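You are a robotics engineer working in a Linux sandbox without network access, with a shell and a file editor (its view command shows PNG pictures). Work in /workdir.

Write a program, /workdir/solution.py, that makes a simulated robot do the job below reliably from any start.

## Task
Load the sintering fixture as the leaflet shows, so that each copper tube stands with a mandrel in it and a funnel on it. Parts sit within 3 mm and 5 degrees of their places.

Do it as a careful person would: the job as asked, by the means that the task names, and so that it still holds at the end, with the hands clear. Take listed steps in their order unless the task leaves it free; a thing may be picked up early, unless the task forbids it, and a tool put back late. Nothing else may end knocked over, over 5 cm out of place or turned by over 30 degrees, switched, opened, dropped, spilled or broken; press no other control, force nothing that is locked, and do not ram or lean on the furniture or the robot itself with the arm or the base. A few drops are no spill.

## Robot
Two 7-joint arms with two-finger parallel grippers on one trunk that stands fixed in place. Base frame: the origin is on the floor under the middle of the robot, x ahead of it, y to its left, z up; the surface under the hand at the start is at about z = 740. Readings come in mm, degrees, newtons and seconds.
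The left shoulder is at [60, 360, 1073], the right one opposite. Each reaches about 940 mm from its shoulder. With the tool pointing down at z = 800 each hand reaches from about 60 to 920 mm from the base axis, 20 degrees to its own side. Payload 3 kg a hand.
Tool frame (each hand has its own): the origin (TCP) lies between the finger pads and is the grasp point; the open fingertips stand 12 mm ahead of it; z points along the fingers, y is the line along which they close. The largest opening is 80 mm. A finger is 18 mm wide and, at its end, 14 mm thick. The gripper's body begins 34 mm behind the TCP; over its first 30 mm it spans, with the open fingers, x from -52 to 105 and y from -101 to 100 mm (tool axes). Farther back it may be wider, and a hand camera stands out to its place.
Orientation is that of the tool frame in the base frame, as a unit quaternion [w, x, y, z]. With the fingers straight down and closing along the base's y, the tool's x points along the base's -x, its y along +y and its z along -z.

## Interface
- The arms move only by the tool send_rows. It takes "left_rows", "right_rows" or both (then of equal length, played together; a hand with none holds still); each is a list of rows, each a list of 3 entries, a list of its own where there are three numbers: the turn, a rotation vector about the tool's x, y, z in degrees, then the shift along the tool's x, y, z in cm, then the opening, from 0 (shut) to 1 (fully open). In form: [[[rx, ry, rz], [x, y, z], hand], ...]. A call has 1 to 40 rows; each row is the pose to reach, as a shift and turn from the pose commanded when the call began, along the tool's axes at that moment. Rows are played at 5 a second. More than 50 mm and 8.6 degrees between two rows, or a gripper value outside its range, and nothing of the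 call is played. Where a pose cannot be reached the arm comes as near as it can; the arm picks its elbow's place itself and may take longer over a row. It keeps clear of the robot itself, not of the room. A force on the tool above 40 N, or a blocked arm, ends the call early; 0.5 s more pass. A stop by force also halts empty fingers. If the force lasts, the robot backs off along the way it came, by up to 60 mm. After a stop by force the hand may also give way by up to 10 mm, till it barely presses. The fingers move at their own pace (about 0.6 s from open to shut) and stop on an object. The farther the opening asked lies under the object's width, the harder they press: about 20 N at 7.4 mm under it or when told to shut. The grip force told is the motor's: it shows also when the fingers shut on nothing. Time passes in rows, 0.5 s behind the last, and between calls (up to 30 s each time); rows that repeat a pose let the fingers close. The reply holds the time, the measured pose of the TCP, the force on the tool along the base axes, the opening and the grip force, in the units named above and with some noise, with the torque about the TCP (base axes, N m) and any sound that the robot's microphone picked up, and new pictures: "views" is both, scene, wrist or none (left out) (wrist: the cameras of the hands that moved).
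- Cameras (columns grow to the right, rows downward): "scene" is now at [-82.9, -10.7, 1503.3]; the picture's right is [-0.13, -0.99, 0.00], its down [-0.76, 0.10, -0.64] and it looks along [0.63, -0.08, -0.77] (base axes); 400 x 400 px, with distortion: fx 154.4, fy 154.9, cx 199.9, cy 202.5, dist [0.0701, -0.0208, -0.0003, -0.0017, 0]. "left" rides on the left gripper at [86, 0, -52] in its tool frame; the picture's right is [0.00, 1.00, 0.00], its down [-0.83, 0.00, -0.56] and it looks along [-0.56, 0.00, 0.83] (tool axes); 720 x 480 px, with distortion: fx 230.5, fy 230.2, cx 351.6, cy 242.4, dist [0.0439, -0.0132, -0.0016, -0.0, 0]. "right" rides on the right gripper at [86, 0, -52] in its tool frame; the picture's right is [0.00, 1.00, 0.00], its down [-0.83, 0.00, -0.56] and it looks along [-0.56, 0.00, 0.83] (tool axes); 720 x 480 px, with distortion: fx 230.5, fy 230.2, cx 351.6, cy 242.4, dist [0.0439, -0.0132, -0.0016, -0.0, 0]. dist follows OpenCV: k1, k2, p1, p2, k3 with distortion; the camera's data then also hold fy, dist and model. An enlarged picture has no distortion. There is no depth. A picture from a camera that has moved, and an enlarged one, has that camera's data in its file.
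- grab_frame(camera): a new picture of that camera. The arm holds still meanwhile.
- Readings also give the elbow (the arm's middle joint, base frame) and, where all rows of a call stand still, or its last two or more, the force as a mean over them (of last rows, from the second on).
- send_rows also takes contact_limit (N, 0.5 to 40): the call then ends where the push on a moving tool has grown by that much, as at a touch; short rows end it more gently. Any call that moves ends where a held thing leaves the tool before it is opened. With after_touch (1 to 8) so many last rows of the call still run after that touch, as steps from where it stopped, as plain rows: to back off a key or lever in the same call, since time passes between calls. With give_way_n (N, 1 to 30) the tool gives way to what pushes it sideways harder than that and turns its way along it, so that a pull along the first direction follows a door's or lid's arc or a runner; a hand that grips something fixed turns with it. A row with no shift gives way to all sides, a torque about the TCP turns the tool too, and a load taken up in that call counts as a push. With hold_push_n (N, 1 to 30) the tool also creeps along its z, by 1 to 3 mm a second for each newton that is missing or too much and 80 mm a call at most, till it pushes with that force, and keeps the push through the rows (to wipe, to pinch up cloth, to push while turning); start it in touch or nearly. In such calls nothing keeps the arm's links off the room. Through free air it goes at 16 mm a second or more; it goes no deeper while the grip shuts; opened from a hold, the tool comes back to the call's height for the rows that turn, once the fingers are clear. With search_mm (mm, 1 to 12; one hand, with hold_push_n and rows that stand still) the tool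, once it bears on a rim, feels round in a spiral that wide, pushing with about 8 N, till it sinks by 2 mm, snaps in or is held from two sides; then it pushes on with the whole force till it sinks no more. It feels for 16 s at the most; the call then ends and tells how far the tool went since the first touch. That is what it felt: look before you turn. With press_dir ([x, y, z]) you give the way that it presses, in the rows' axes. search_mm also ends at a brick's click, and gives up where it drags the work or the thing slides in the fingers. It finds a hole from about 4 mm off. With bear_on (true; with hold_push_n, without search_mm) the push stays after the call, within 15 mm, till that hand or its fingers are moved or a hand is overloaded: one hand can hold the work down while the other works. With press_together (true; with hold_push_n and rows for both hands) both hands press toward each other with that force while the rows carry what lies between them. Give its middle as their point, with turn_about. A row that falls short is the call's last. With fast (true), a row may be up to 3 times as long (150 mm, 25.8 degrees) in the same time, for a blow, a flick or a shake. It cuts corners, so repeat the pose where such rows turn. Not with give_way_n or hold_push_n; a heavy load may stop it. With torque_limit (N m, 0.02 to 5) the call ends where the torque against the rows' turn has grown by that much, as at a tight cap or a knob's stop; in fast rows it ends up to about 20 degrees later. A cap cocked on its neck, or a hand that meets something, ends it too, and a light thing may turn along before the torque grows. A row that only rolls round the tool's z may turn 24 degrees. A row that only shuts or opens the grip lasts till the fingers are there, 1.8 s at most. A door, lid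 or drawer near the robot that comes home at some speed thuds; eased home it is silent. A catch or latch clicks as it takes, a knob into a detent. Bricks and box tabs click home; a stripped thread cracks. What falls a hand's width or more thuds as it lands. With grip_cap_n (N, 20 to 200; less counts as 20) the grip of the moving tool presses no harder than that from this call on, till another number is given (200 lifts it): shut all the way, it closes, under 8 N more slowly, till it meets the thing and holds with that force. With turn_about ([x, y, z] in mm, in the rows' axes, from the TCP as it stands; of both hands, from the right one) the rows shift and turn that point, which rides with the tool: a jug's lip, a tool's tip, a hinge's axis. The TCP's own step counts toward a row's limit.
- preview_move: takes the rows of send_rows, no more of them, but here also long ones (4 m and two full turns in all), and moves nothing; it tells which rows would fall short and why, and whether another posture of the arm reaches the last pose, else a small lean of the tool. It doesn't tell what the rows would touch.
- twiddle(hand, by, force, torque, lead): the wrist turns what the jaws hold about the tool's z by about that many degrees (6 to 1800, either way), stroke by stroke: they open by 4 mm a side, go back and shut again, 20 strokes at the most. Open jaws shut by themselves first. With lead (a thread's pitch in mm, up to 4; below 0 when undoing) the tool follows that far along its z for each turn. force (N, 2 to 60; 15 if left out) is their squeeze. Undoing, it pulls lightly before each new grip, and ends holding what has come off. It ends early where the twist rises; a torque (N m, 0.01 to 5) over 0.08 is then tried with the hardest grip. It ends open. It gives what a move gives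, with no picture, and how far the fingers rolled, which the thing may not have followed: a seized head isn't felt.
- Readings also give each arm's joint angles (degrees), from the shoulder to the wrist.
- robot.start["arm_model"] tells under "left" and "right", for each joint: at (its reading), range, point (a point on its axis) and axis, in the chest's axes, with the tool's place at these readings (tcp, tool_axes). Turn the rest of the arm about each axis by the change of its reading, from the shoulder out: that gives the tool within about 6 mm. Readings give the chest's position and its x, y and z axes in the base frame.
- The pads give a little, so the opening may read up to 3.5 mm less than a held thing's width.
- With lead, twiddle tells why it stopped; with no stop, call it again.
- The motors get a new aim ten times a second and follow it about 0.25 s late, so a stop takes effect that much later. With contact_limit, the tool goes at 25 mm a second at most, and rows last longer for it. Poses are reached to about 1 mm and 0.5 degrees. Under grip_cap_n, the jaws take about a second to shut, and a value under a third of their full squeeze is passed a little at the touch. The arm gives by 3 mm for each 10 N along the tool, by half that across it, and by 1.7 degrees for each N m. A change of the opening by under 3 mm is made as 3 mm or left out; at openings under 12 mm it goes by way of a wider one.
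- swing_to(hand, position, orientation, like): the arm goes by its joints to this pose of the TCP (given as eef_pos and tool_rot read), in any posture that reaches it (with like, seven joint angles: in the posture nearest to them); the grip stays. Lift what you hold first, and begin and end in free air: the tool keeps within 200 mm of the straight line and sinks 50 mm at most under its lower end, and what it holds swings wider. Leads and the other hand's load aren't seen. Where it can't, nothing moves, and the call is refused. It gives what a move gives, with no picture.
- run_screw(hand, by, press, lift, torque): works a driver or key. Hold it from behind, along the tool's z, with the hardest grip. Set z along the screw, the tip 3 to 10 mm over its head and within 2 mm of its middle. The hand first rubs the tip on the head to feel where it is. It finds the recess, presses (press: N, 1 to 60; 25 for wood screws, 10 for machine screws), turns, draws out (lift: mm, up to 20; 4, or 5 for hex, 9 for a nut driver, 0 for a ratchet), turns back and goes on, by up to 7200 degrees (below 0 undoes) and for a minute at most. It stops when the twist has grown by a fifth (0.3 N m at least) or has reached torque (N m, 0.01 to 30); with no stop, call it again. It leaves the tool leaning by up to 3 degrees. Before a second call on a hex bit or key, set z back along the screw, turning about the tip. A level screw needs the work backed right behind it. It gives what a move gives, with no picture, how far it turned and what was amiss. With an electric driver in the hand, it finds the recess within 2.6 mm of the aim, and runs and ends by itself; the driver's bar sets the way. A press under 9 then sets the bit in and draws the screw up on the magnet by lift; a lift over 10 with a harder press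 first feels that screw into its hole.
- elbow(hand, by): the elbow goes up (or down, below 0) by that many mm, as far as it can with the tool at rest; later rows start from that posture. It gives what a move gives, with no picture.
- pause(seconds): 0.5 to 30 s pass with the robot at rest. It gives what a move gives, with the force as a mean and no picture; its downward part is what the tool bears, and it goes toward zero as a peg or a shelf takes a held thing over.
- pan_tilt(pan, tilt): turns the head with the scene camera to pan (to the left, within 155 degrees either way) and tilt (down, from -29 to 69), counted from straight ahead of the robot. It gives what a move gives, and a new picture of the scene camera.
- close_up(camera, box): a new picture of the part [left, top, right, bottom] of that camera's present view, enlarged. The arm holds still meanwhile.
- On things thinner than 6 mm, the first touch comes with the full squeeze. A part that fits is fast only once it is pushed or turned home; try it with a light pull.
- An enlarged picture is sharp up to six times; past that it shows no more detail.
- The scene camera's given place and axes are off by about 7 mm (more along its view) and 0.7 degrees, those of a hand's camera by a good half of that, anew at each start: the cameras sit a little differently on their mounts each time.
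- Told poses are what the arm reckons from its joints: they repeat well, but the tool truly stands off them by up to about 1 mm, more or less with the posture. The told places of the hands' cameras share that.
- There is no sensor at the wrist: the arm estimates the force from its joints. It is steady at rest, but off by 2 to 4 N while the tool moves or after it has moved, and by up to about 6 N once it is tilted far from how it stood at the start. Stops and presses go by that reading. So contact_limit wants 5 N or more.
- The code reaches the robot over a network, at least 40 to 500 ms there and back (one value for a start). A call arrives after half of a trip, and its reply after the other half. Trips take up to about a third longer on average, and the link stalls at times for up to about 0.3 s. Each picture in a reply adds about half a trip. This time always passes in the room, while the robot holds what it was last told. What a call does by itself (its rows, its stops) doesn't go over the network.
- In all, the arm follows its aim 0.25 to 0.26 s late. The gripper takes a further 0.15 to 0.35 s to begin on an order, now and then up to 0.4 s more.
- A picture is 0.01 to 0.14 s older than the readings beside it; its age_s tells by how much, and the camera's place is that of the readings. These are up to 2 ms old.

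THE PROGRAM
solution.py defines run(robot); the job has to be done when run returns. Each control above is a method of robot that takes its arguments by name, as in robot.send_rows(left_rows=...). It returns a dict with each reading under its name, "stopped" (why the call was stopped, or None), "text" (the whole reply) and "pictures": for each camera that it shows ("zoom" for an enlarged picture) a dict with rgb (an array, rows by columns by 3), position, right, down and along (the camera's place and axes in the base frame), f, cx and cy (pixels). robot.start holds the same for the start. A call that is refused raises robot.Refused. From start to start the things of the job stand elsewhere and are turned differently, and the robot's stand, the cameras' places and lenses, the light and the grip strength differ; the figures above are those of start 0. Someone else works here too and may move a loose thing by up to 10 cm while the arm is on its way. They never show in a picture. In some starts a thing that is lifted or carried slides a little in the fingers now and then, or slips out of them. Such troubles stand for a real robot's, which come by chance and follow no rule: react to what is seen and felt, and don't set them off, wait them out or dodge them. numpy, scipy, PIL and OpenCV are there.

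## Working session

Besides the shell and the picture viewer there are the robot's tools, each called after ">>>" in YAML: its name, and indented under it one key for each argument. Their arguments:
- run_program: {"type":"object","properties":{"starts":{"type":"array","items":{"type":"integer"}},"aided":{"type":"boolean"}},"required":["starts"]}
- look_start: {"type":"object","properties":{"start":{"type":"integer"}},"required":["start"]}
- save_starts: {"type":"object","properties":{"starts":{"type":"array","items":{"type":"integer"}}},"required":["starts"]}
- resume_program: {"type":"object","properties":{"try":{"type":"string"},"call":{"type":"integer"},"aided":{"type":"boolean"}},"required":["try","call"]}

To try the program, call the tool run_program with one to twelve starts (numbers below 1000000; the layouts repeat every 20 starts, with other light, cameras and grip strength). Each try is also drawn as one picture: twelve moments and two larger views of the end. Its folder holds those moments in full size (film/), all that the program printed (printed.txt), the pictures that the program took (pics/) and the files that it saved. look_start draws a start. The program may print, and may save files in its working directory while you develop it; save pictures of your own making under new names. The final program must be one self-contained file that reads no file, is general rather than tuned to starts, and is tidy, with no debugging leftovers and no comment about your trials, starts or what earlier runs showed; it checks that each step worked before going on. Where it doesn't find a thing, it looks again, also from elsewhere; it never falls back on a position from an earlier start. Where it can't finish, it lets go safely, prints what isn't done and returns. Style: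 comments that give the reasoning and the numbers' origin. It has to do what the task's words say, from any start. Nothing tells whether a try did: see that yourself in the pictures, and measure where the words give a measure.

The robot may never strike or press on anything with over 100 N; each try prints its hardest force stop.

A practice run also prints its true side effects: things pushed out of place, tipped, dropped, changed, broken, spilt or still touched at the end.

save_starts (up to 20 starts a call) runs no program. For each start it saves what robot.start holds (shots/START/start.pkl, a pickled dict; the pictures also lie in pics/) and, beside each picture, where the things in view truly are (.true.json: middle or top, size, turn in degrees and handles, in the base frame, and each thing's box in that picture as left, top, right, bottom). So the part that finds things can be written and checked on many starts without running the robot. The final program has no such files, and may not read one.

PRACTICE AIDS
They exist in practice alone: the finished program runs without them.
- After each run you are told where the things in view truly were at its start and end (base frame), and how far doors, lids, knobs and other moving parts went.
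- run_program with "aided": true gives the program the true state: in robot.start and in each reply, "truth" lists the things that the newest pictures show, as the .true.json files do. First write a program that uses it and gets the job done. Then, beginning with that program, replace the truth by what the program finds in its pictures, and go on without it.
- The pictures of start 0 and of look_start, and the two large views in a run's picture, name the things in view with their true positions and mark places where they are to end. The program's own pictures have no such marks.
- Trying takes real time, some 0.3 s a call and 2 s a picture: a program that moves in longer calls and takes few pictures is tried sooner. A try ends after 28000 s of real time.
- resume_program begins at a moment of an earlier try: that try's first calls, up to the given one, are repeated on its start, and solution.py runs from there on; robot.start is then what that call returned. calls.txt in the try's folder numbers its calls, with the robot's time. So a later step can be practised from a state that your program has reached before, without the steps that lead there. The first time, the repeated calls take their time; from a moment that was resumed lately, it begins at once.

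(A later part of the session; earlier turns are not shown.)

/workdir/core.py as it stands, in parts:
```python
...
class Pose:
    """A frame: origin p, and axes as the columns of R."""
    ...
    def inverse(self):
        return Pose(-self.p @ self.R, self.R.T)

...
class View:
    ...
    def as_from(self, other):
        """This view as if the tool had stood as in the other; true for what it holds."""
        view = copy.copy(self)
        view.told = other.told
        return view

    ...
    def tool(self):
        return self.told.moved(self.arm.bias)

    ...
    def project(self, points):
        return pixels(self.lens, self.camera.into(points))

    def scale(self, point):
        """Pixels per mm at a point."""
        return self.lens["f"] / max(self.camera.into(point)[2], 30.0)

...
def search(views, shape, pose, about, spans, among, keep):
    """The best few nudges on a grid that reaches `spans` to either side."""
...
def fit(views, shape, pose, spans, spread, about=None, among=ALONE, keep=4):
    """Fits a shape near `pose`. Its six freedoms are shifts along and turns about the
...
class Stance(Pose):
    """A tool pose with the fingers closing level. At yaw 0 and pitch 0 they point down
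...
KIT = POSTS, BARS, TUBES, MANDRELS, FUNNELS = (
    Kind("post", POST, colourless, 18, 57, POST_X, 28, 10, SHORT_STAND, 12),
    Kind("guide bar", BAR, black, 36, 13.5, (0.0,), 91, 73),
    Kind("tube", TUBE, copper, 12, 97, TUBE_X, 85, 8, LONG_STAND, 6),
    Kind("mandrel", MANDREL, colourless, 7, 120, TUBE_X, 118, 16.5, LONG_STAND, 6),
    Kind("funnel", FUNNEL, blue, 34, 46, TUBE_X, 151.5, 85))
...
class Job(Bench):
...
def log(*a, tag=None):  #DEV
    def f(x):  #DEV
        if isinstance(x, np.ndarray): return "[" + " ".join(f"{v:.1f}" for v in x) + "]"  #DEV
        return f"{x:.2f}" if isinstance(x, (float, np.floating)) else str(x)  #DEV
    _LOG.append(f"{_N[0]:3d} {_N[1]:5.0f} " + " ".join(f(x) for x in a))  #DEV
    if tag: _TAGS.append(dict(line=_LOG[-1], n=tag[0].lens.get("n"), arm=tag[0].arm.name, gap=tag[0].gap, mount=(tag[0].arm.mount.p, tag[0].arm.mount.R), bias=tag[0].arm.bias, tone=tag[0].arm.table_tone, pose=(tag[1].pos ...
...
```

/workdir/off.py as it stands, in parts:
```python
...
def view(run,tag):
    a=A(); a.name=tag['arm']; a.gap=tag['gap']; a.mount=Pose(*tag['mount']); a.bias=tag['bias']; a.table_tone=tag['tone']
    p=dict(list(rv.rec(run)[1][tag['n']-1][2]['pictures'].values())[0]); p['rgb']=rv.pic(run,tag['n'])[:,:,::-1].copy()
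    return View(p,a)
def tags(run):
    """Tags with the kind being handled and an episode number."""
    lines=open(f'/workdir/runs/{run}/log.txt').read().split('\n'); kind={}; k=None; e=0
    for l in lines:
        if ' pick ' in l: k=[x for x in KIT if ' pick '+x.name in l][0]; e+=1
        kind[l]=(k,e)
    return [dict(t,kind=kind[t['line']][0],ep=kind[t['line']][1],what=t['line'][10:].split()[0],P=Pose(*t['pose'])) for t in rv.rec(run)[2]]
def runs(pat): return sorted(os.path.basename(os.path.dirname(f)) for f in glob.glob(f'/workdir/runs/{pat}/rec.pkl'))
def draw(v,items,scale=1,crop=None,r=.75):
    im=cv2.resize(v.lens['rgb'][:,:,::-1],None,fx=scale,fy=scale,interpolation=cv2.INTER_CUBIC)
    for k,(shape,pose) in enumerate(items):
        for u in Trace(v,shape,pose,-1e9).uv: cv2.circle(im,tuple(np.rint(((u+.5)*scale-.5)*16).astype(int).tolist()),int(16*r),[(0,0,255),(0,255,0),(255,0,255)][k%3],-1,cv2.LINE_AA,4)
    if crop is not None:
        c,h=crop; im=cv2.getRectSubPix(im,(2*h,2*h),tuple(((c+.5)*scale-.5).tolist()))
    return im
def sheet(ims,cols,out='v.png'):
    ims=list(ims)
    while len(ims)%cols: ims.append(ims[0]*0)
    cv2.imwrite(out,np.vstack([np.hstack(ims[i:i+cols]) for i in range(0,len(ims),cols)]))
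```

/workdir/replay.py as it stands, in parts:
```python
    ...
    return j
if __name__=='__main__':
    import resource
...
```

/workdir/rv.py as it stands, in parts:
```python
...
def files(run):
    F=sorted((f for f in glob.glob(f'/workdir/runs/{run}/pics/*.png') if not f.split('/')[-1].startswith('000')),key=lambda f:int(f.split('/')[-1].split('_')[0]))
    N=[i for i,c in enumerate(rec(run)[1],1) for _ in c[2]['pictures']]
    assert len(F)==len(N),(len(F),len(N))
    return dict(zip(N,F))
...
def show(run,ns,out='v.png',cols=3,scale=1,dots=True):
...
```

```bash
cd /workdir; python - <<'E'
import rv
print([n for n in sorted(rv.files('012_start9')) if 170<n<215])
rv.show('012_start9',[177,181,183,191,199,208],cols=3,scale=.9)
E
python rv.py 012_start9 c 178 209 | cut -c1-260
```

```text
[172, 174, 177, 181, 183, 189, 191, 197, 199, 212, 214]
178 left 2 [0. 0. 0.] None [617.9, -176.1, 865.4] [-0.3, 2.2, 0.1] 7.0 [38.0, 48.8, 7.6, 79.4, -8.4, 40.3, 3.4] 
179 left 5 [-0.9  0.  -4.4] None [617.4, -175.1, 911.0] [-0.5, 1.0, -1.5] 7.0 [37.4, 44.6, 8.4, 79.6, -7.6, 44.5, 2.9] 
180 left 12 [  3.   18.8 -13.1] None [710.5, -1.4, 1031.5] [-0.2, 0.7, -1.7] 7.0 [25.2, 30.8, 4.9, 84.2, -2.9, 53.2, 0.4] 
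182 left 5 [ 0.5 -0.   2.4] None [710.9, -1.7, 1007.0] [-1.0, 1.2, -1.1] 7.0 [25.2, 32.1, 4.8, 85.8, -3.1, 50.3, 0.5] 
184 left 3 [-0.2 -0.  -0.1] None [712.0, -3.1, 1009.2] [-2.5, 1.3, -1.6] 7.0 [25.5, 35.9, 4.8, 77.3, -3.0, 61.1, 0.7] 
185 left 40 [1.  0.  9.8] 7.0 [712.0, -3.0, 943.7] [-2.1, -0.1, 0.7] 7.0 [25.5, 39.7, 4.7, 80.8, -3.4, 53.8, 1.0] stopped in row 29 (left hand): the force on the tool changed by as much as was asked; the commanded pose now lies on the row's line, as far along 
186 left 22 [0.5 0.  5. ] 7.0 [712.0, -3.1, 943.7] [-1.8, -0.2, 0.6] 7.0 [25.5, 39.7, 4.7, 80.8, -3.4, 53.8, 1.0] stopped in row 3 (left hand): the force on the tool changed by as much as was asked; the commanded pose now lies on the row's line, as far along a
187 left 13 [-0.9 -0.  -8.8] None [711.4, -3.2, 1031.8] [0.0, -0.4, -1.0] 7.0 [25.4, 35.0, 5.1, 75.4, -3.1, 63.9, 0.8] 
188 left 7 [-0.2  0.2 -2.6] None [712.0, -1.2, 1057.5] [-1.1, -0.7, -1.6] 7.0 [30.0, 34.5, -0.4, 72.2, -3.1, 68.0, 30.4] 
190 left 5 [ 0.3 -0.   2.5] None [712.1, -1.0, 1032.4] [-0.7, 0.1, -1.1] 7.0 [29.9, 35.1, -0.3, 74.8, -3.2, 64.8, 30.6] 
192 left 3 [ 0.2 -0.1  2.3] None [711.9, -1.9, 1009.1] [-1.7, -0.1, -0.8] 7.0 [30.0, 36.1, -0.3, 76.6, -3.3, 62.0, 30.8] 
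193 left 40 [ 1.  -0.   9.8] 7.0 [712.7, -2.5, 943.7] [-0.9, -0.1, -0.4] 7.0 [29.9, 40.0, -0.3, 80.0, -3.6, 54.9, 31.2] stopped in row 30 (left hand): the force on the tool changed by as much as was asked; the commanded pose now lies on the row's line, as far 
194 left 21 [ 0.5 -0.   5. ] 7.0 [712.9, -2.6, 943.6] [-0.3, -0.1, -0.8] 7.0 [29.9, 40.1, -0.4, 79.8, -3.5, 55.1, 31.5] stopped in row 3 (left hand): the force on the tool changed by as much as was asked; the commanded pose now lies on the row's line, as far a
195 left 13 [-0.9  0.  -8.8] None [712.3, -1.9, 1032.4] [-1.5, 1.5, -2.2] 7.0 [29.6, 35.3, 0.0, 74.7, -3.0, 64.7, 30.8] 
196 left 11 [-0.2 -0.2 -2.5] None [712.4, -3.3, 1057.8] [-3.1, -1.1, -0.7] 7.0 [20.2, 35.3, 11.6, 71.7, -3.6, 68.2, -29.5] 
198 left 5 [ 0.3 -0.   2.5] None [712.4, -3.2, 1031.8] [-1.7, 1.1, -1.9] 7.0 [20.1, 36.0, 11.5, 74.4, -3.7, 64.9, -29.5] 
200 left 3 [0.3 0.1 3.1] None [713.0, -2.8, 1001.2] [-2.2, 0.3, -2.1] 7.0 [19.6, 36.4, 11.7, 78.7, -3.5, 58.9, -29.9] 
201 left 40 [ 1.3 -0.   9.7] 7.0 [712.4, -3.0, 944.2] [-0.8, 1.4, -0.6] 7.0 [19.7, 39.7, 11.3, 81.7, -4.1, 52.6, -29.8] stopped in row 26 (left hand): the force on the tool changed by as much as was asked; the commanded pose now lies on the row's line, as far 
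202 left 25 [ 0.8 -0.   5.8] 7.0 [712.6, -3.1, 944.0] [-0.7, 1.0, -0.9] 7.0 [19.7, 39.8, 11.3, 81.5, -4.1, 52.8, -29.8] stopped in row 4 (left hand): the force on the tool changed by as much as was asked; the commanded pose now lies on the row's line, as far a
203 left 12 [-1.1 -0.  -7.9] None [712.5, -3.2, 1023.5] [-0.8, 1.1, -2.0] 7.0 [19.3, 35.3, 12.1, 77.2, -3.2, 61.3, -29.6] 
204 left 11 [ -9.1 -16.7  10. ] None [621.2, -176.9, 937.8] [-0.7, -0.7, -0.4] 7.0 [36.7, 45.7, 10.0, 72.4, -8.2, 54.5, 2.7] 
205 left 3 [ 0.3 -0.   2.3] None [621.4, -177.2, 915.2] [-1.5, -0.1, -0.8] 7.0 [36.8, 47.4, 9.8, 72.9, -8.4, 52.3, 3.0] 
206 left 17 [ 0.6 -0.   3.9] 7.0 [621.6, -177.3, 889.1] [-0.9, -0.7, -0.4] 7.0 [36.9, 49.5, 9.5, 73.2, -8.7, 49.9, 3.2] stopped in row 14 (left hand): the force on the tool changed by as much as was asked; the commanded pose now lies on the row's line, as far 
207 left 7 [0.2 0.  1.3] 7.0 [621.5, -177.5, 889.0] [-0.2, -1.2, -1.4] 7.0 [37.1, 49.8, 9.4, 72.5, -9.0, 50.9, 2.9] stopped in row 4 (left hand): the force on the tool changed by as much as was asked; the commanded pose now lies on the row's line, as far along
208 left 2 [0. 0. 0.] None [621.4, -177.6, 889.0] [-0.2, -0.9, -1.0] 20.9 [37.1, 49.8, 9.4, 72.6, -9.0, 50.7, 2.9] 
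209 left 3 [-0.4  0.  -3.2] None [621.2, -176.9, 921.0] [-1.9, -0.3, -1.5] 20.9 [36.9, 47.2, 9.8, 72.3, -8.7, 53.6, 2.6] Traceback (most recent call last):
  File "<stdin>", line 3, in <module>
  File "/workdir/rv.py", line 16, in show
    im=cv2.resize(pic(run,n)[:480,:720],None,fx=scale,fy=scale,interpolation=cv2.INTER_CUBIC); im=cv2.copyMakeBorder(im,0,int(480*scale)-im.shape[0],0,int(720*scale)-im.shape[1],0)
                  ~~~^^^^^^^
  File "/workdir/rv.py", line 12, in pic
    def pic(run,n): return cv2.imread(files(run)[n])
                                      ~~~~~~~~~~^^^
KeyError: 208
```

View /workdir/v.png

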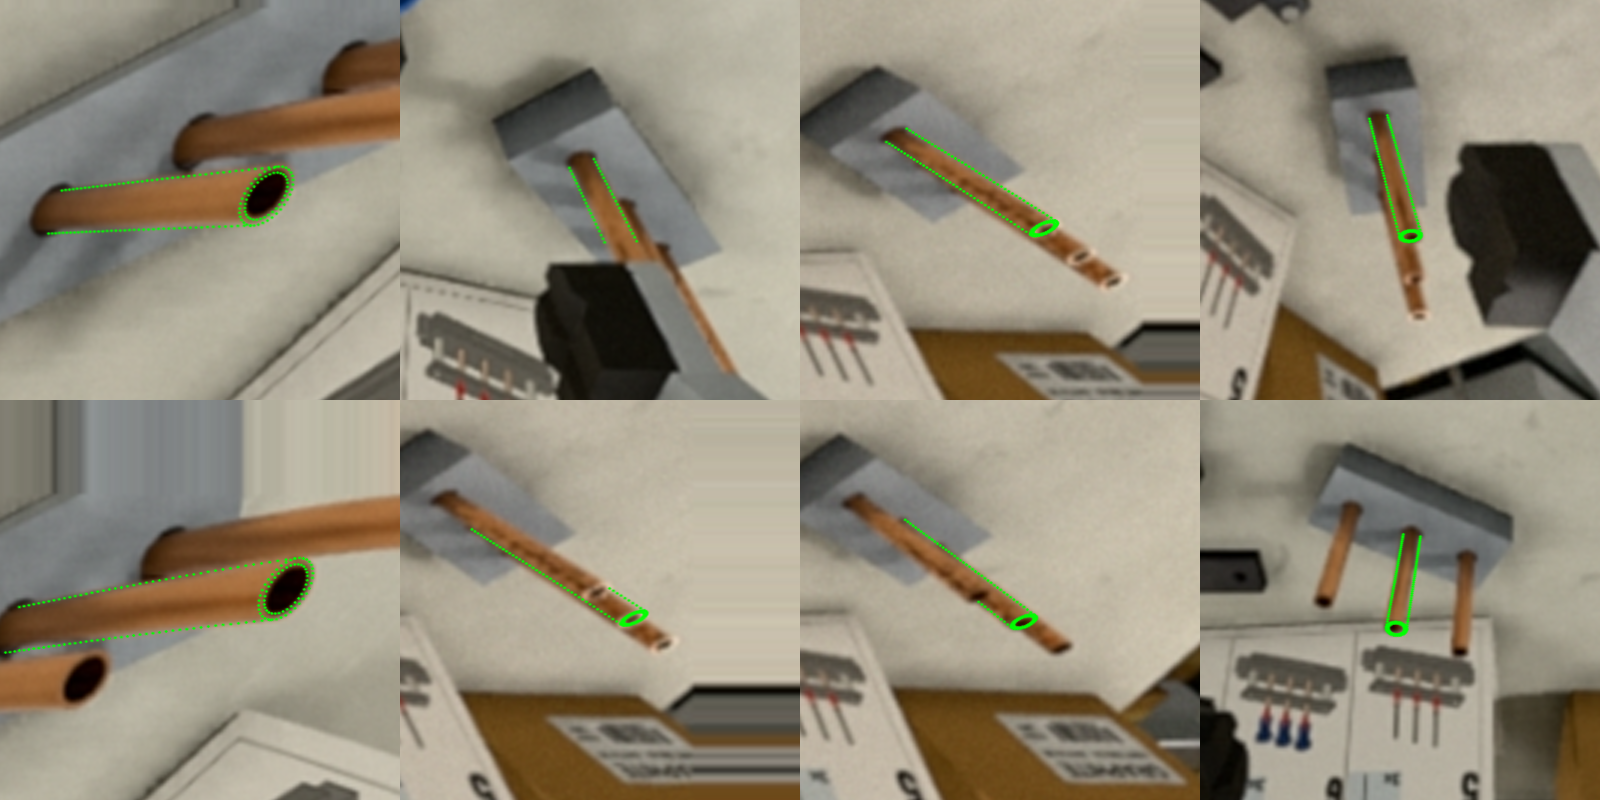

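```bash
cd /workdir; python - <<'E'
import rv
rv.show('012_start9',[177,181,183,191,199,214],cols=3,scale=.9)
E
```

```text
(no output)
```

View /workdir/v.png

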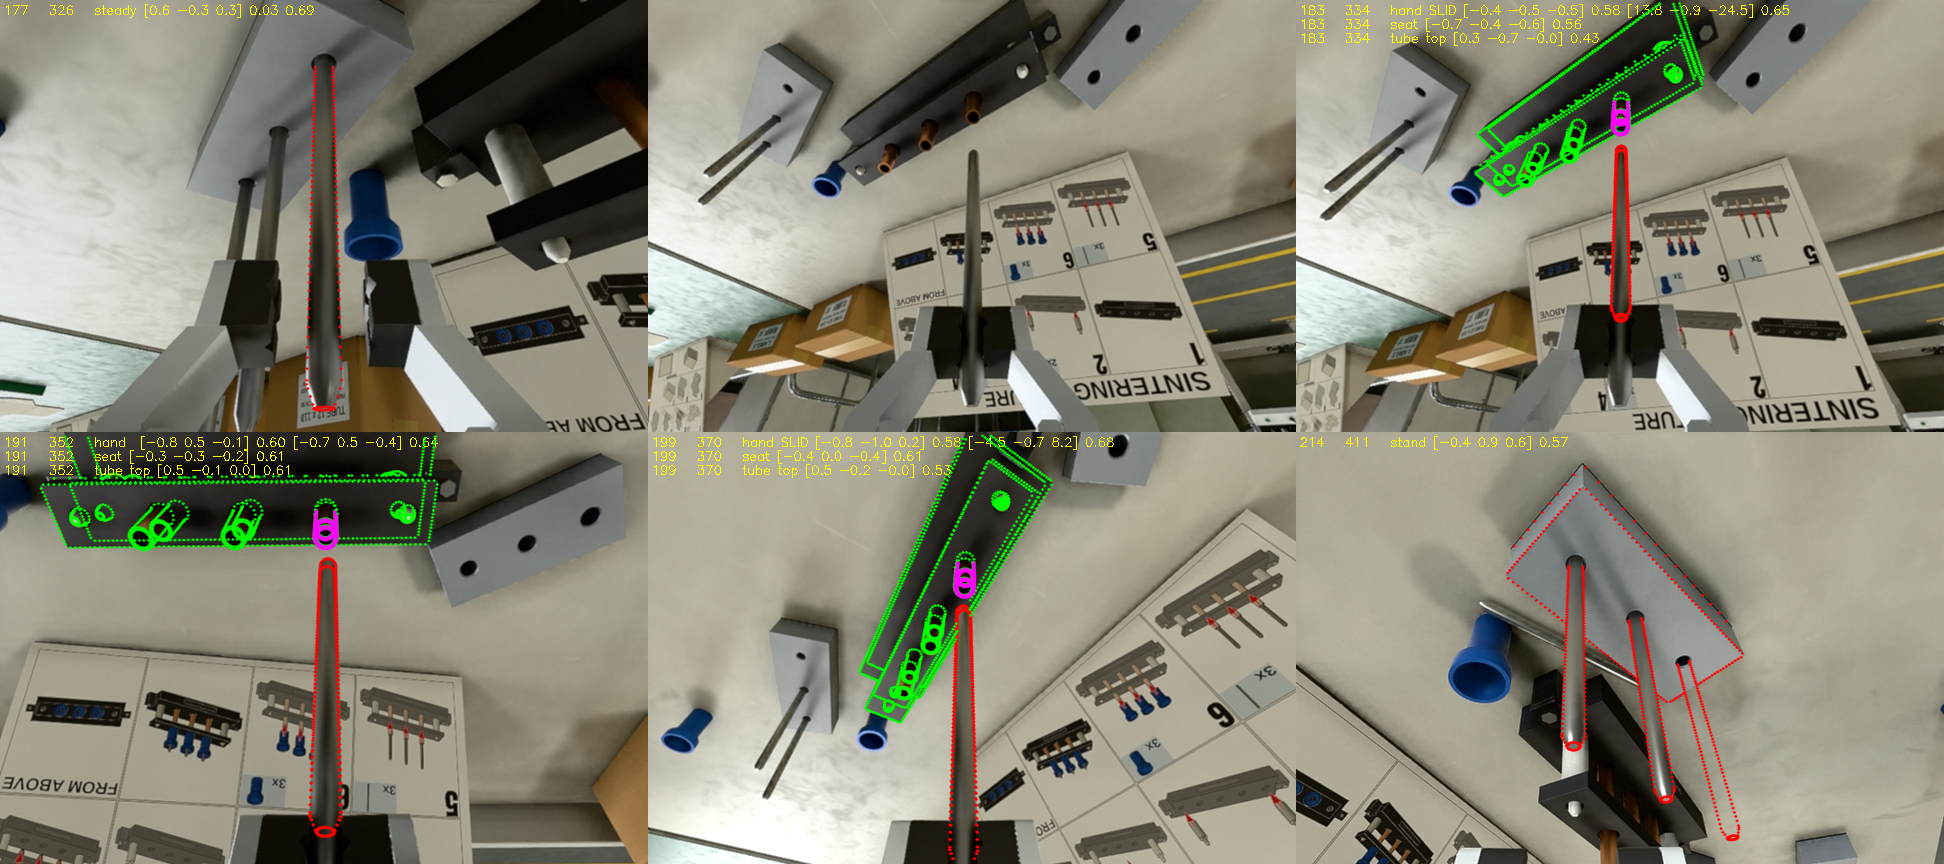

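```bash
cd /workdir; grep -h -A0 "hand" runs/011_start*/log.txt runs/008_start*/log.txt | awk '{$1="";$2=""; print}' | head -8; grep -n "hand\|grip\|down\| put" runs/011_start1/log.txt | head -20; grep -n "def in_hand\|def held\|def measure\|def regrip" -A32 src_v1/f_job.py | head -80
```

```text
  hand [-0.6 0.2 -0.1] 0.70 [-0.7 0.2 -0.1] 0.70
 
  hand [0.4 -0.0 -0.1] 0.65 [0.5 -0.0 -0.2] 0.65
 
  hand [-0.1 0.2 -0.1] 0.67 [-0.3 0.2 -0.1] 0.68
 
  hand [0.0 -0.1 -0.0] 0.63 [-0.0 -0.1 -0.1] 0.63
 
16: 46    97   grip 17.80 [-0.9 0.0 56.8] [-0.6 1.0 0.3]
17: 48    99   hand  [-0.1 0.2 0.1] 0.74 [-0.2 0.2 0.0] 0.74
18: 48    99  put -95.00 0.11 30.01 -0.24
19: 50   103   hand  [0.1 -0.0 -0.0] 0.67 [0.2 -0.0 -0.0] 0.67
21: 52   107   down 0.94 [0.3 -0.1 0.9] [-0.6 1.3 -0.3]
27: 62   126   grip 17.10 [0.6 -0.0 57.2] [-1.4 1.2 1.9]
28: 64   127   hand  [-0.5 -0.7 -0.2] 0.59 [-0.6 -0.7 -0.2] 0.59
29: 64   127  put 95.00 0.03 -14.99 0.25
30: 66   131   hand  [0.1 -0.3 -0.0] 0.65 [0.1 -0.3 -0.0] 0.65
32: 68   135   down 0.78 [1.2 0.3 0.8] [-1.5 1.9 1.1]
37: 78   151   grip 35.70 [-0.6 -0.0 13.4] [-0.1 0.9 -0.5]
38: 80   153   hand  [0.1 0.1 0.0] 0.73 [1.3 0.1 -0.1] 0.74
39: 80   153  put 0.00 0.35 -90.06 0.13
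40: 82   156   hand SLID [0.5 0.3 2.4] 0.41 [1.5 0.0 4.5] 0.74
42: 84   161   down 0.35 [0.4 -0.2 0.4] [-2.4 1.5 5.0]
48: 94   179   grip 11.50 [-0.8 0.0 97.1] [-0.7 0.9 0.7]
49: 96   180   hand  [1.5 0.4 0.1] 0.85 [1.5 0.4 0.0] 0.85
50: 96   180  put -48.00 1.42 -29.99 -0.15
51: 98   185   hand  [0.1 -0.1 0.3] 0.74 [-0.0 -0.1 0.5] 0.72
53:100   192   down 0.00 [0.4 -0.2 0.0] [-0.3 0.2 1.8]
254:    def in_hand(self, arm, also=()):
255-        """Measures how the part sits in the fingers, and returns the view. It can slide
256-        along the pads and swing about their axis; that is believed if it fits clearly better."""
257-        part = arm.part
258-        view = arm.look(np.vstack([(arm.tool @ part.grip).out(part.shape.skin), *also]))
259-        expected = view.tool @ part.grip
260-        firm = fit([view], part.shape, expected, (0,) * 6, (0.7, 0.4, 0.7, 0.3, 0.5, 0.3), view.tool)
261-        slid = fit([view], part.shape, expected, (3, 0, 15, 0, 12, 0), (2, 0.4, 8, 0.3, 6, 0.3), view.tool)
262-        found = slid if slid.support > firm.support + 0.05 else firm
263-        log("  hand", "SLID" if found is slid else "", (view.tool.inverse() @ firm.pose).p - part.grip.p, firm.support, (view.tool.inverse() @ slid.pose).p - part.grip.p, slid.support, tag=(view, found))  #DEV
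264-        part.grip = view.tool.inverse() @ found.pose
265-        return view
266-
267-    # ---- placing
268-
269-    def sight_seat(self, view, kind, x):
270-        """The seat as this arm sees it from here. A mandrel or a funnel has to meet the
271-        top of its tube, which has a mm of play."""
272-        found = fit([view], self.fixture(), self.base.pose, (3, 3, 0, 0, 0, 0), (1, 1, 0.3, 0, 0, 0.15))
273-        base = found.pose if found.support > 0.3 else self.base.pose
274-        seat = self.seat_pose(kind, x, base)
275-        log("  seat", base.p - self.base.pose.p, found.support, tag=(view, found))  #DEV
276-        if kind in (MANDRELS, FUNNELS):
277-            tube = self.seat_pose(TUBES, x, base)
278-            found = fit([view], TUBE, tube, (0,) * 6, (0.2, 0.2, 0.2, 0.5, 0.5, 0), above=TABLE + TUBES.entry)
279-            log("  tube top", found.pose.out(TUBE.height * UP) - tube.out(TUBE.height * UP), found.support, tag=(view, found))  #DEV
280-            if found.support > 0.4:
281-                seat = seat.moved(0.7 * (found.pose.out(TUBE.height * UP) - tube.out(TUBE.height * UP)) * [1, 1, 0])
282-        return seat
283-
284-    def put(self, arm, goal, x=None):
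285-        """Sets the held part down: in its seat at `x`, or else on the table."""
286-        part, kind = arm.part, arm.part.kindgrep: runs/008_start*/log.txt: No such file or directory
```

```bash
cd /workdir; cat t12.py | head -70; grep -h "hand" runs/012*/log.txt | cut -c11-100
```

```text
from off import *
import sys,time,collections
rng=np.random.default_rng(0)
def held(views,part,grip,stepwise=False):
    v=views[-1]; views=[w.as_from(v) for w in views]; e=v.tool@grip
    firm=fit(views,part,e,(0,)*6,(.7,.4,.7,.3,.5,.3),v.tool)
    slid=fit(views,part,e,(3,0,15,0,12,0),(2,.7,8,.3,6,.3),v.tool)
    return [(v.tool.inverse()@f.pose,f.support) for f in (firm,slid)]
res=collections.defaultdict(list)
for run in runs(sys.argv[1]):
    T=[t for t in tags(run) if t['what']=='hand']
    for ep in sorted({t['ep'] for t in T}):
        ts=[t for t in T if t['ep']==ep][:2]
        if len(ts)<2 or ts[0]['kind'].name not in sys.argv[2]: continue
        V=[view(run,t) for t in ts]; k=ts[0]['kind']; g=V[0].tool.inverse()@ts[0]['P']
        (g0,s0),(g1,s1)=held(V,k.shape,g)
        out=f"{run[4:]:8}{ts[1]['n']:4} {k.name[:4]} pair firm {g0.p-g.p} {s0:.2f} slid {g1.p-g0.p} {s1:.2f} |"
        for name,vs in(('one',V[1:]),('two',V)):
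            errs=[]
            for trial in range(3):
                off=np.r_[-g.R[:,2]*rng.uniform(-12,12),0,rng.uniform(-6,6),0]
                (a,sa),(b,sb)=held(vs,k.shape,g0.nudged(off,Pose()))
                f=b if sb>sa+.03 else a
                errs.append(length((g0.inverse()@f).p[:2]))
                if name=="two" and errs[-1]>2: print("   off",off,"firm",(g0.inverse()@a).p,round(sa,2),"slid",(g0.inverse()@b).p,round(sb,2),"true",round(s0,2))
            out+=f" {name} {np.array(errs).round(1)}"; res[name,k.name]+=errs
        print(out,flush=True)
for k,e in res.items(): e=np.array(e); print(k,len(e),np.median(e).round(2),(e>2).mean().round(2))
  hand  [0.2 -0.2 0.3] 0.68 [0.3 -0.1 0.3] 0.68
  hand  [0.0 0.2 0.3] 0.67 [0.0 0.2 0.3] 0.67
  hand  [-0.2 -0.5 1.1] 0.72 [-0.2 -0.6 1.1] 0.72
STOP left [583.0 206.8 887.1] stopped in row 4 (left hand): the held thing left the tool; 
  hand  [-1.1 0.2 -0.1] 0.75 [-1.1 0.2 -0.1] 0.75
  hand  [-0.8 0.2 -0.0] 0.73 [-0.8 0.2 -0.1] 0.73
  hand  [-1.3 0.1 0.3] 0.73 [-1.3 0.1 0.3] 0.72
  hand  [-0.5 -0.2 -0.2] 0.67 [-0.6 -0.2 -0.1] 0.67
  hand  [0.3 -0.4 0.1] 0.67 [0.3 -0.4 0.1] 0.67
  hand  [0.2 -0.3 0.2] 0.65 [0.1 -0.3 0.6] 0.66
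  hand  [-0.0 -0.2 -0.5] 0.82 [-0.0 -0.2 -0.5] 0.82
  hand  [0.1 -0.1 0.1] 0.79 [0.1 -0.1 0.1] 0.79
  hand  [-0.1 0.2 0.1] 0.76 [-0.1 0.2 0.1] 0.76
  hand  [1.2 0.2 -0.2] 0.54 [1.3 0.1 -0.2] 0.55
  hand  [0.1 -0.2 0.1] 0.59 [0.1 -0.2 0.1] 0.59
  hand  [-0.9 0.0 0.4] 0.60 [-0.9 0.0 0.4] 0.60
  hand  [0.6 0.1 -0.5] 0.66 [0.7 0.1 -0.5] 0.66
  hand  [-0.8 0.2 0.1] 0.58 [-0.8 0.2 -0.2] 0.60
  hand  [-0.4 0.1 -0.6] 0.63 [-0.2 0.1 -1.0] 0.63
  hand  [-0.1 0.1 -0.7] 0.66 [-0.0 0.1 -0.8] 0.67
  hand  [-0.6 -0.2 -0.1] 0.60 [-6.5 -0.2 9.4] 0.62
  hand  [-0.3 -0.1 -0.2] 0.63 [-0.4 -0.1 -0.0] 0.63
  hand  [-0.4 -0.1 -0.1] 0.67 [-0.3 -0.1 -0.3] 0.68
  hand  [0.1 -0.3 -0.1] 0.63 [0.1 -0.3 -0.1] 0.64
  hand  [-0.1 -0.1 0.1] 0.66 [-0.1 -0.1 0.1] 0.66
  hand  [-0.2 -0.3 -0.1] 0.61 [-0.2 -0.3 -0.1] 0.61
  hand  [0.4 -0.9 0.0] 0.61 [0.5 -0.8 -0.1] 0.61
  hand  [0.3 0.2 0.4] 0.56 [0.3 0.2 0.4] 0.56
  hand SLID [0.4 0.4 -0.2] 0.52 [-1.3 0.4 -0.1] 0.55
  hand  [1.4 0.0 0.1] 0.70 [1.7 -0.0 -0.0] 0.70
  hand  [-1.5 0.1 -0.3] 0.69 [-1.6 0.1 -0.3] 0.69
  hand  [0.9 0.0 -0.2] 0.64 [1.1 0.0 -0.5] 0.66
  hand  [0.8 0.0 -0.1] 0.60 [0.5 -0.0 0.4] 0.61
  hand  [0.0 0.4 0.1] 0.58 [0.5 0.5 -0.6] 0.58
  hand  [-0.3 0.1 -0.2] 0.63 [-0.3 0.1 -0.2] 0.63
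  hand  [1.0 0.3 -0.4] 0.65 [1.0 0.3 -0.4] 0.64
  hand  [0.9 0.4 -0.2] 0.60 [0.9 0.4 -0.2] 0.60
  hand  [0.8 0.6 -0.3] 0.57 [1.9 0.6 -1.9] 0.65
  hand  [0.4 0.0 -0.3] 0.58 [0.4 0.0 -0.3] 0.58
  hand  [-0.1 0.7 0.1] 0.66 [-0.1 0.7 0.1] 0.66
  hand  [-1.1 0.4 0.1] 0.71 [-1.2 0.4 0.1] 0.71
  hand SLID [-0.4 0.0 -0.2] 0.63 [-0.3 0.0 -0.5] 0.66
  hand SLID [0.0 -0.0 -0.2] 0.60 [0.2 -0.0 -0.5] 0.64
  hand  [-0.7 0.1 -0.1] 0.63 [-0.5 0.1 -0.3] 0.64
  hand  [0.4 0.0 -0.3] 0.64 [0.6 0.0 -0.8] 0.65
  hand  [0.9 0.0 -0.2] 0.65 [1.1 0.0 -0.6] 0.66
  hand  [-0.1 0.0 -0.2] 0.67 [0.1 0.0 -0.6] 0.67
STOP right [466.1 18.5 830.7] stopped in row 5 (right hand): the held thing left the tool;
  hand  [0.2 0.3 -0.2] 0.72 [0.2 0.3 -0.2] 0.72
  hand  [0.5 0.4 -0.0] 0.69 [0.5 0.4 -0.0] 0.69
  hand  [1.1 0.0 0.0] 0.76 [1.4 -0.0 0.1] 0.77
  hand  [0.1 -0.3 -1.3] 0.60 [0.1 -0.3 -1.4] 0.60
  hand  [0.1 -0.0 0.1] 0.66 [0.1 -0.0 0.2] 0.66
  hand SLID [0.4 -0.4 -1.6] 0.66 [0.2 -0.3 -2.7] 0.69
  hand  [-1.6 -0.1 -0.2] 0.71 [-1.5 -0.1 -0.3] 0.71
  hand  [-0.8 -0.1 -0.2] 0.72 [-0.7 -0.1 -0.3] 0.71
  hand  [-0.7 -0.2 -0.3] 0.68 [-0.5 -0.2 -0.6] 0.67
  hand  [0.0 -0.3 0.0] 0.63 [-0.1 -0.3 0.3] 0.64
  hand  [-0.1 -0.2 -0.3] 0.68 [-0.1 -0.2 -0.2] 0.68
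  hand  [0.6 -0.4 -0.1] 0.65 [0.6 -0.4 -0.0] 0.65
  hand  [0.6 -0.4 -0.3] 0.76 [0.6 -0.4 -0.3] 0.76
  hand  [0.8 -0.1 -0.2] 0.74 [0.8 -0.1 -0.2] 0.74
  hand  [0.4 -0.1 -0.6] 0.63 [0.3 -0.1 -0.5] 0.64
  hand  [0.0 -0.1 0.1] 0.66 [-0.1 -0.2 -0.1] 0.66
  hand  [0.2 0.0 0.0] 0.73 [0.2 0.0 0.1] 0.73
  hand  [0.1 0.1 0.2] 0.63 [0.1 0.1 0.2] 0.63
  hand  [0.4 -0.1 0.1] 0.73 [1.1 -0.1 0.0] 0.74
  hand  [-0.5 -0.0 -0.2] 0.69 [-0.5 -0.0 -0.2] 0.69
  hand  [-0.1 -0.1 -0.1] 0.65 [0.1 -0.1 -0.2] 0.66
  hand  [-0.9 0.0 -0.0] 0.68 [-0.9 0.0 -0.1] 0.68
  hand SLID [-0.4 -0.5 -0.5] 0.58 [13.8 -0.9 -24.5] 0.65
  hand  [-0.8 0.5 -0.1] 0.60 [-0.7 0.5 -0.4] 0.64
  hand SLID [-0.8 -1.0 0.2] 0.58 [-4.5 -0.7 8.2] 0.68
  hand  [0.5 -0.1 0.3] 0.69 [0.5 -0.1 0.4] 0.69
  hand  [0.5 -0.1 0.0] 0.69 [0.5 -0.1 0.0] 0.69
```

```bash
cd /workdir; for r in runs/011*/log.txt; do grep -H -B3 -A5 "SLID" $r | grep "pick\|hand\|down\|put\|grip" | sed 's/runs.011_start//; s/.log.txt//' | cut -c1-120; done; ls runs/008_start1
```

```text
0- 95   164   grip 11.50 [-1.1 0.0 97.1] [0.3 -1.6 0.6]
0: 97   166   hand SLID [-0.2 0.3 0.4] 0.39 [-3.0 0.3 11.4] 0.45
0- 97   166  put 48.00 0.13 -45.05 -2.16
0: 99   170   hand SLID [0.3 -0.3 -0.3] 0.37 [4.1 -0.1 10.7] 0.77
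0-101   177   down -0.96 [0.6 -0.0 -1.0] [-0.4 2.1 5.2]
0-104   181 pick tube left 0.95 [582.7 250.6 843.3] -45.00 0.00
1- 78   151   grip 35.70 [-0.6 -0.0 13.4] [-0.1 0.9 -0.5]
1- 80   153   hand  [0.1 0.1 0.0] 0.73 [1.3 0.1 -0.1] 0.74
1- 80   153  put 0.00 0.35 -90.06 0.13
1: 82   156   hand SLID [0.5 0.3 2.4] 0.41 [1.5 0.0 4.5] 0.74
1- 84   161   down 0.35 [0.4 -0.2 0.4] [-2.4 1.5 5.0]
1- 87   164 pick tube left 1.46 [745.3 355.8 843.3] 30.00 0.00
12-144   275   grip 7.10 [24.7 -0.0 117.8] [0.0 0.2 0.9]
12-146   277   hand  [1.3 -0.3 -0.4] 0.75 [1.4 -0.3 -0.5] 0.76
12-146   277  put 0.00 1.66 29.98 12.36
12:148   281   hand SLID [-0.4 0.0 0.8] 0.59 [1.9 0.0 -6.2] 0.64
12-150   284   down 109.31 [1.5 -0.5 109.3] [-0.2 0.2 1.5]
12-151   285   down 109.21 [1.8 -0.3 109.2] [0.6 0.6 1.7]
12-152   286  put 0.00 2.15 14.98 12.89
15- 64   140   grip 17.20 [13.0 -0.0 57.3] [2.8 -1.7 0.0]
15: 66   142   hand SLID [-0.9 -0.3 0.3] 0.39 [-0.7 -0.5 -0.4] 0.44
15- 66   142  put -95.00 0.59 29.96 11.65
15- 68   146   hand  [0.3 -0.3 0.1] 0.55 [0.4 -0.3 0.1] 0.55
15- 70   150   down 0.79 [0.4 0.4 0.8] [0.1 -2.1 4.0]
15-155   298   grip 7.00 [24.3 0.0 117.7] [0.0 1.0 -0.4]
15-157   300   hand  [0.1 0.5 0.0] 0.81 [0.1 0.5 0.0] 0.81
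15-157   300  put 48.00 2.49 29.96 11.90
15:159   305   hand SLID [-0.4 -0.1 0.5] 0.57 [13.1 -0.6 -2.6] 0.63
15-161   310   down 68.57 [-0.2 0.4 68.6] [0.3 0.2 0.0]
15-162   311   down 68.48 [0.3 0.4 68.5] [-1.6 -2.0 -0.2]
15-163   312  put 48.00 1.65 29.96 19.34
15:165   314   hand SLID [-0.4 -0.4 0.2] 0.53 [-12.5 -0.0 -0.2] 0.65
15-167   321   down 4.05 [0.8 -0.2 4.0] [-1.0 0.8 0.5]
15-168   323   down 4.05 [0.8 -0.2 4.0] [-1.0 1.0 0.7]
15-169   325  put 48.00 2.07 29.96 14.32
15:171   327   hand SLID [0.5 0.3 0.7] 0.60 [13.9 -0.2 -0.0] 0.69
15-173   332   down 67.74 [2.3 -0.1 67.7] [-0.4 0.1 0.7]
15-174   333   down 66.51 [1.3 0.7 66.5] [-0.3 -0.5 0.5]
15-175   334  put 48.00 1.59 29.96 21.98
5-123   260   grip 11.30 [21.8 0.0 95.4] [-0.2 -1.1 -1.1]
5-125   262   hand  [0.1 -0.3 0.1] 0.70 [0.1 -0.2 0.2] 0.70
5-125   262  put 0.00 2.43 -29.95 12.88
5:127   267   hand SLID [0.0 -0.0 0.2] 0.62 [-0.2 -0.0 0.9] 0.68
5-129   275   down -0.65 [1.7 -1.7 -0.7] [3.8 -0.9 2.2]
5-132   279 pick tube left 2.17 [724.2 246.1 843.2] -15.00 12.00
5-139   294   grip 11.60 [22.4 0.0 94.6] [-0.1 -0.9 -0.7]
5-141   296   hand  [1.5 -0.3 -0.4] 0.69 [1.5 -0.3 -0.4] 0.69
5-141   296  put 48.00 1.72 -29.95 13.49
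5:143   301   hand SLID [0.1 0.1 0.2] 0.63 [-0.2 0.1 0.8] 0.68
5-145   310   down -0.64 [1.7 -1.1 -0.6] [1.7 0.6 1.7]
5-148   314 pick mandrel right 1.17 [616.6 -289.9 865.5] 45.00 0.00
7-205   431   grip 33.10 [10.3 0.0 44.5] [0.0 -0.2 1.3]
7:207   433   hand SLID [-0.3 -0.1 0.1] 0.40 [0.0 1.9 -0.6] 0.84
7-207   433  put 48.00 1.84 60.00 12.26
7-209   439   hand  [-0.0 -0.0 0.1] 0.79 [-0.0 -0.0 0.1] 0.79
7-211   446   down 0.73 [1.5 -0.8 0.7] [0.0 0.4 0.1]
8- 77   166   grip 35.60 [-0.5 0.0 13.4] [1.7 0.9 2.6]
8- 79   168   hand  [0.1 0.5 0.1] 0.72 [0.1 0.5 0.1] 0.72
8- 79   168  put 0.00 0.20 -90.05 -0.38
8: 81   170   hand SLID [0.3 0.2 -0.6] 0.63 [0.4 0.4 -1.5] 0.68
8- 83   175   down 1.21 [0.8 -0.2 1.2] [-1.1 1.8 1.3]
8- 86   178 pick tube left 1.74 [699.6 118.0 843.1] -30.00 0.00
9- 47    95   grip 33.10 [19.1 0.0 42.2] [0.4 0.0 -2.3]
9: 49    97   hand SLID [0.5 0.1 -0.3] 0.58 [2.4 0.3 -1.3] 0.74
9- 49    97  put None 1.09 30.13 24.44
9: 51   101   hand SLID [-0.2 -0.1 0.3] 0.70 [0.5 -0.1 -0.4] 0.78
9- 53   104   down 1.86 [0.3 0.5 1.9] [0.1 0.3 -0.4]
9- 56   107 pick post right 1.90 [571.8 217.2 809.2] 45.00 12.00
film
film.png
pics
printed.txt
solution.py
```

```bash
cd /workdir; cat > t15.py <<'E'
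"""Collects in-hand episodes (two views + true grip)."""
from off import *
import core,pickle,re
def episodes():
    out=[]
    for run in runs('01[1-9]*'):
        if not os.path.exists(f'runs/{run}/log.txt'): continue
        L=open(f'runs/{run}/log.txt').read().split('\n'); T=[t for t in tags(run) if t['what']=='hand']
        for ep in sorted({t['ep'] for t in T}):
            ts=[t for t in T if t['ep']==ep]
            if run<'012':
                if len(ts)<2: continue
                ts=ts[:2]
            else: ts=[dict(ts[0],n=ts[0]['n']-2),ts[0]]
            i=L.index(ts[-1]['line']); 
            g=[l for l in L[:i] if '  grip ' in l][-1]; p=np.array(re.search(r'\[(.*?)\]',g)[1].split(),float)
            pitch=float([l for l in L[:i] if ' pick ' in l][-1].split(']')[1].split()[1])
            out.append(dict(run=run,ts=ts,kind=KIT.index(ts[0]['kind']),p=p,pitch=pitch,line=ts[-1]['line']))
    return out
def load(e):
    V=[view(e['run'],t) for t in e['ts']]; k=KIT[e['kind']]
    g=Pose(e['p'],Stance([0,0,0],0,e['pitch']).R.T)
    if k is BARS: g=V[-1].tool.inverse()@e['ts'][-1]['P']
    return [w.as_from(V[-1]) for w in V],k,g
if __name__=='__main__':
    E=[e for e in episodes() if KIT[e['kind']] is MANDRELS]
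    print(len(E)); ims=[]
    for e in [e for e in E if e['pitch']][:8]+[e for e in E if not e['pitch']][:2]:
        V,k,g=load(e); v=V[-1]; f=fit(V,k.shape,v.tool@g,(0,)*6,(.7,.6,.7,.3,.6,.3),v.tool)
        print(e['run'],e['pitch'],e['line'])
        col=[]
        for z in (4,131):
            c=v.project(f.pose.out([0,0,z])); s=14/v.scale(f.pose.out([0,0,z])) if z<50 else 7/v.scale(f.pose.out([0,0,z]))
            for w in V:
                c=w.project(f.pose.out([0,0,z])); s=(12 if z<50 else 8)/w.scale(f.pose.out([0,0,z]))
                col.append(draw(w,[(k.shape,f.pose)],s,(c,95),r=.9))
        ims.append(np.vstack(col))
    sheet(ims,10)
E
sed -i 's/Trace(v,shape,pose,-1e9)/Trace(v,shape,pose,ALONE)/' off.py; python t15.py
```

```text
36
011_start1 24.0 147   274   hand  [-0.2 0.1 0.1] 0.69 [0.9 0.1 -5.1] 0.68
011_start1 12.0 163   302   hand  [-0.2 -0.1 0.2] 0.67 [-0.2 -0.1 0.5] 0.63
011_start1 12.0 179   328   hand  [-0.3 -0.0 0.2] 0.66 [-0.2 -0.0 -0.1] 0.68
011_start12 12.0 148   281   hand SLID [-0.4 0.0 0.8] 0.59 [1.9 0.0 -6.2] 0.64
011_start15 12.0 159   305   hand SLID [-0.4 -0.1 0.5] 0.57 [13.1 -0.6 -2.6] 0.63
011_start15 12.0 192   364   hand  [-0.5 -0.6 0.3] 0.58 [-0.8 -0.6 1.2] 0.61
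011_start7 24.0 144   296   hand  [0.0 -0.0 -1.1] 0.69 [0.1 -0.1 -1.2] 0.69
011_start7 12.0 160   333   hand  [0.0 -0.0 -0.1] 0.67 [0.1 -0.0 -0.4] 0.67
011_start0 0.0 145   260   hand  [-0.1 0.0 0.0] 0.70 [-0.0 0.0 -0.2] 0.70
011_start0 0.0 162   298   hand  [-0.3 -0.2 0.1] 0.74 [-0.4 -0.2 0.3] 0.74
```

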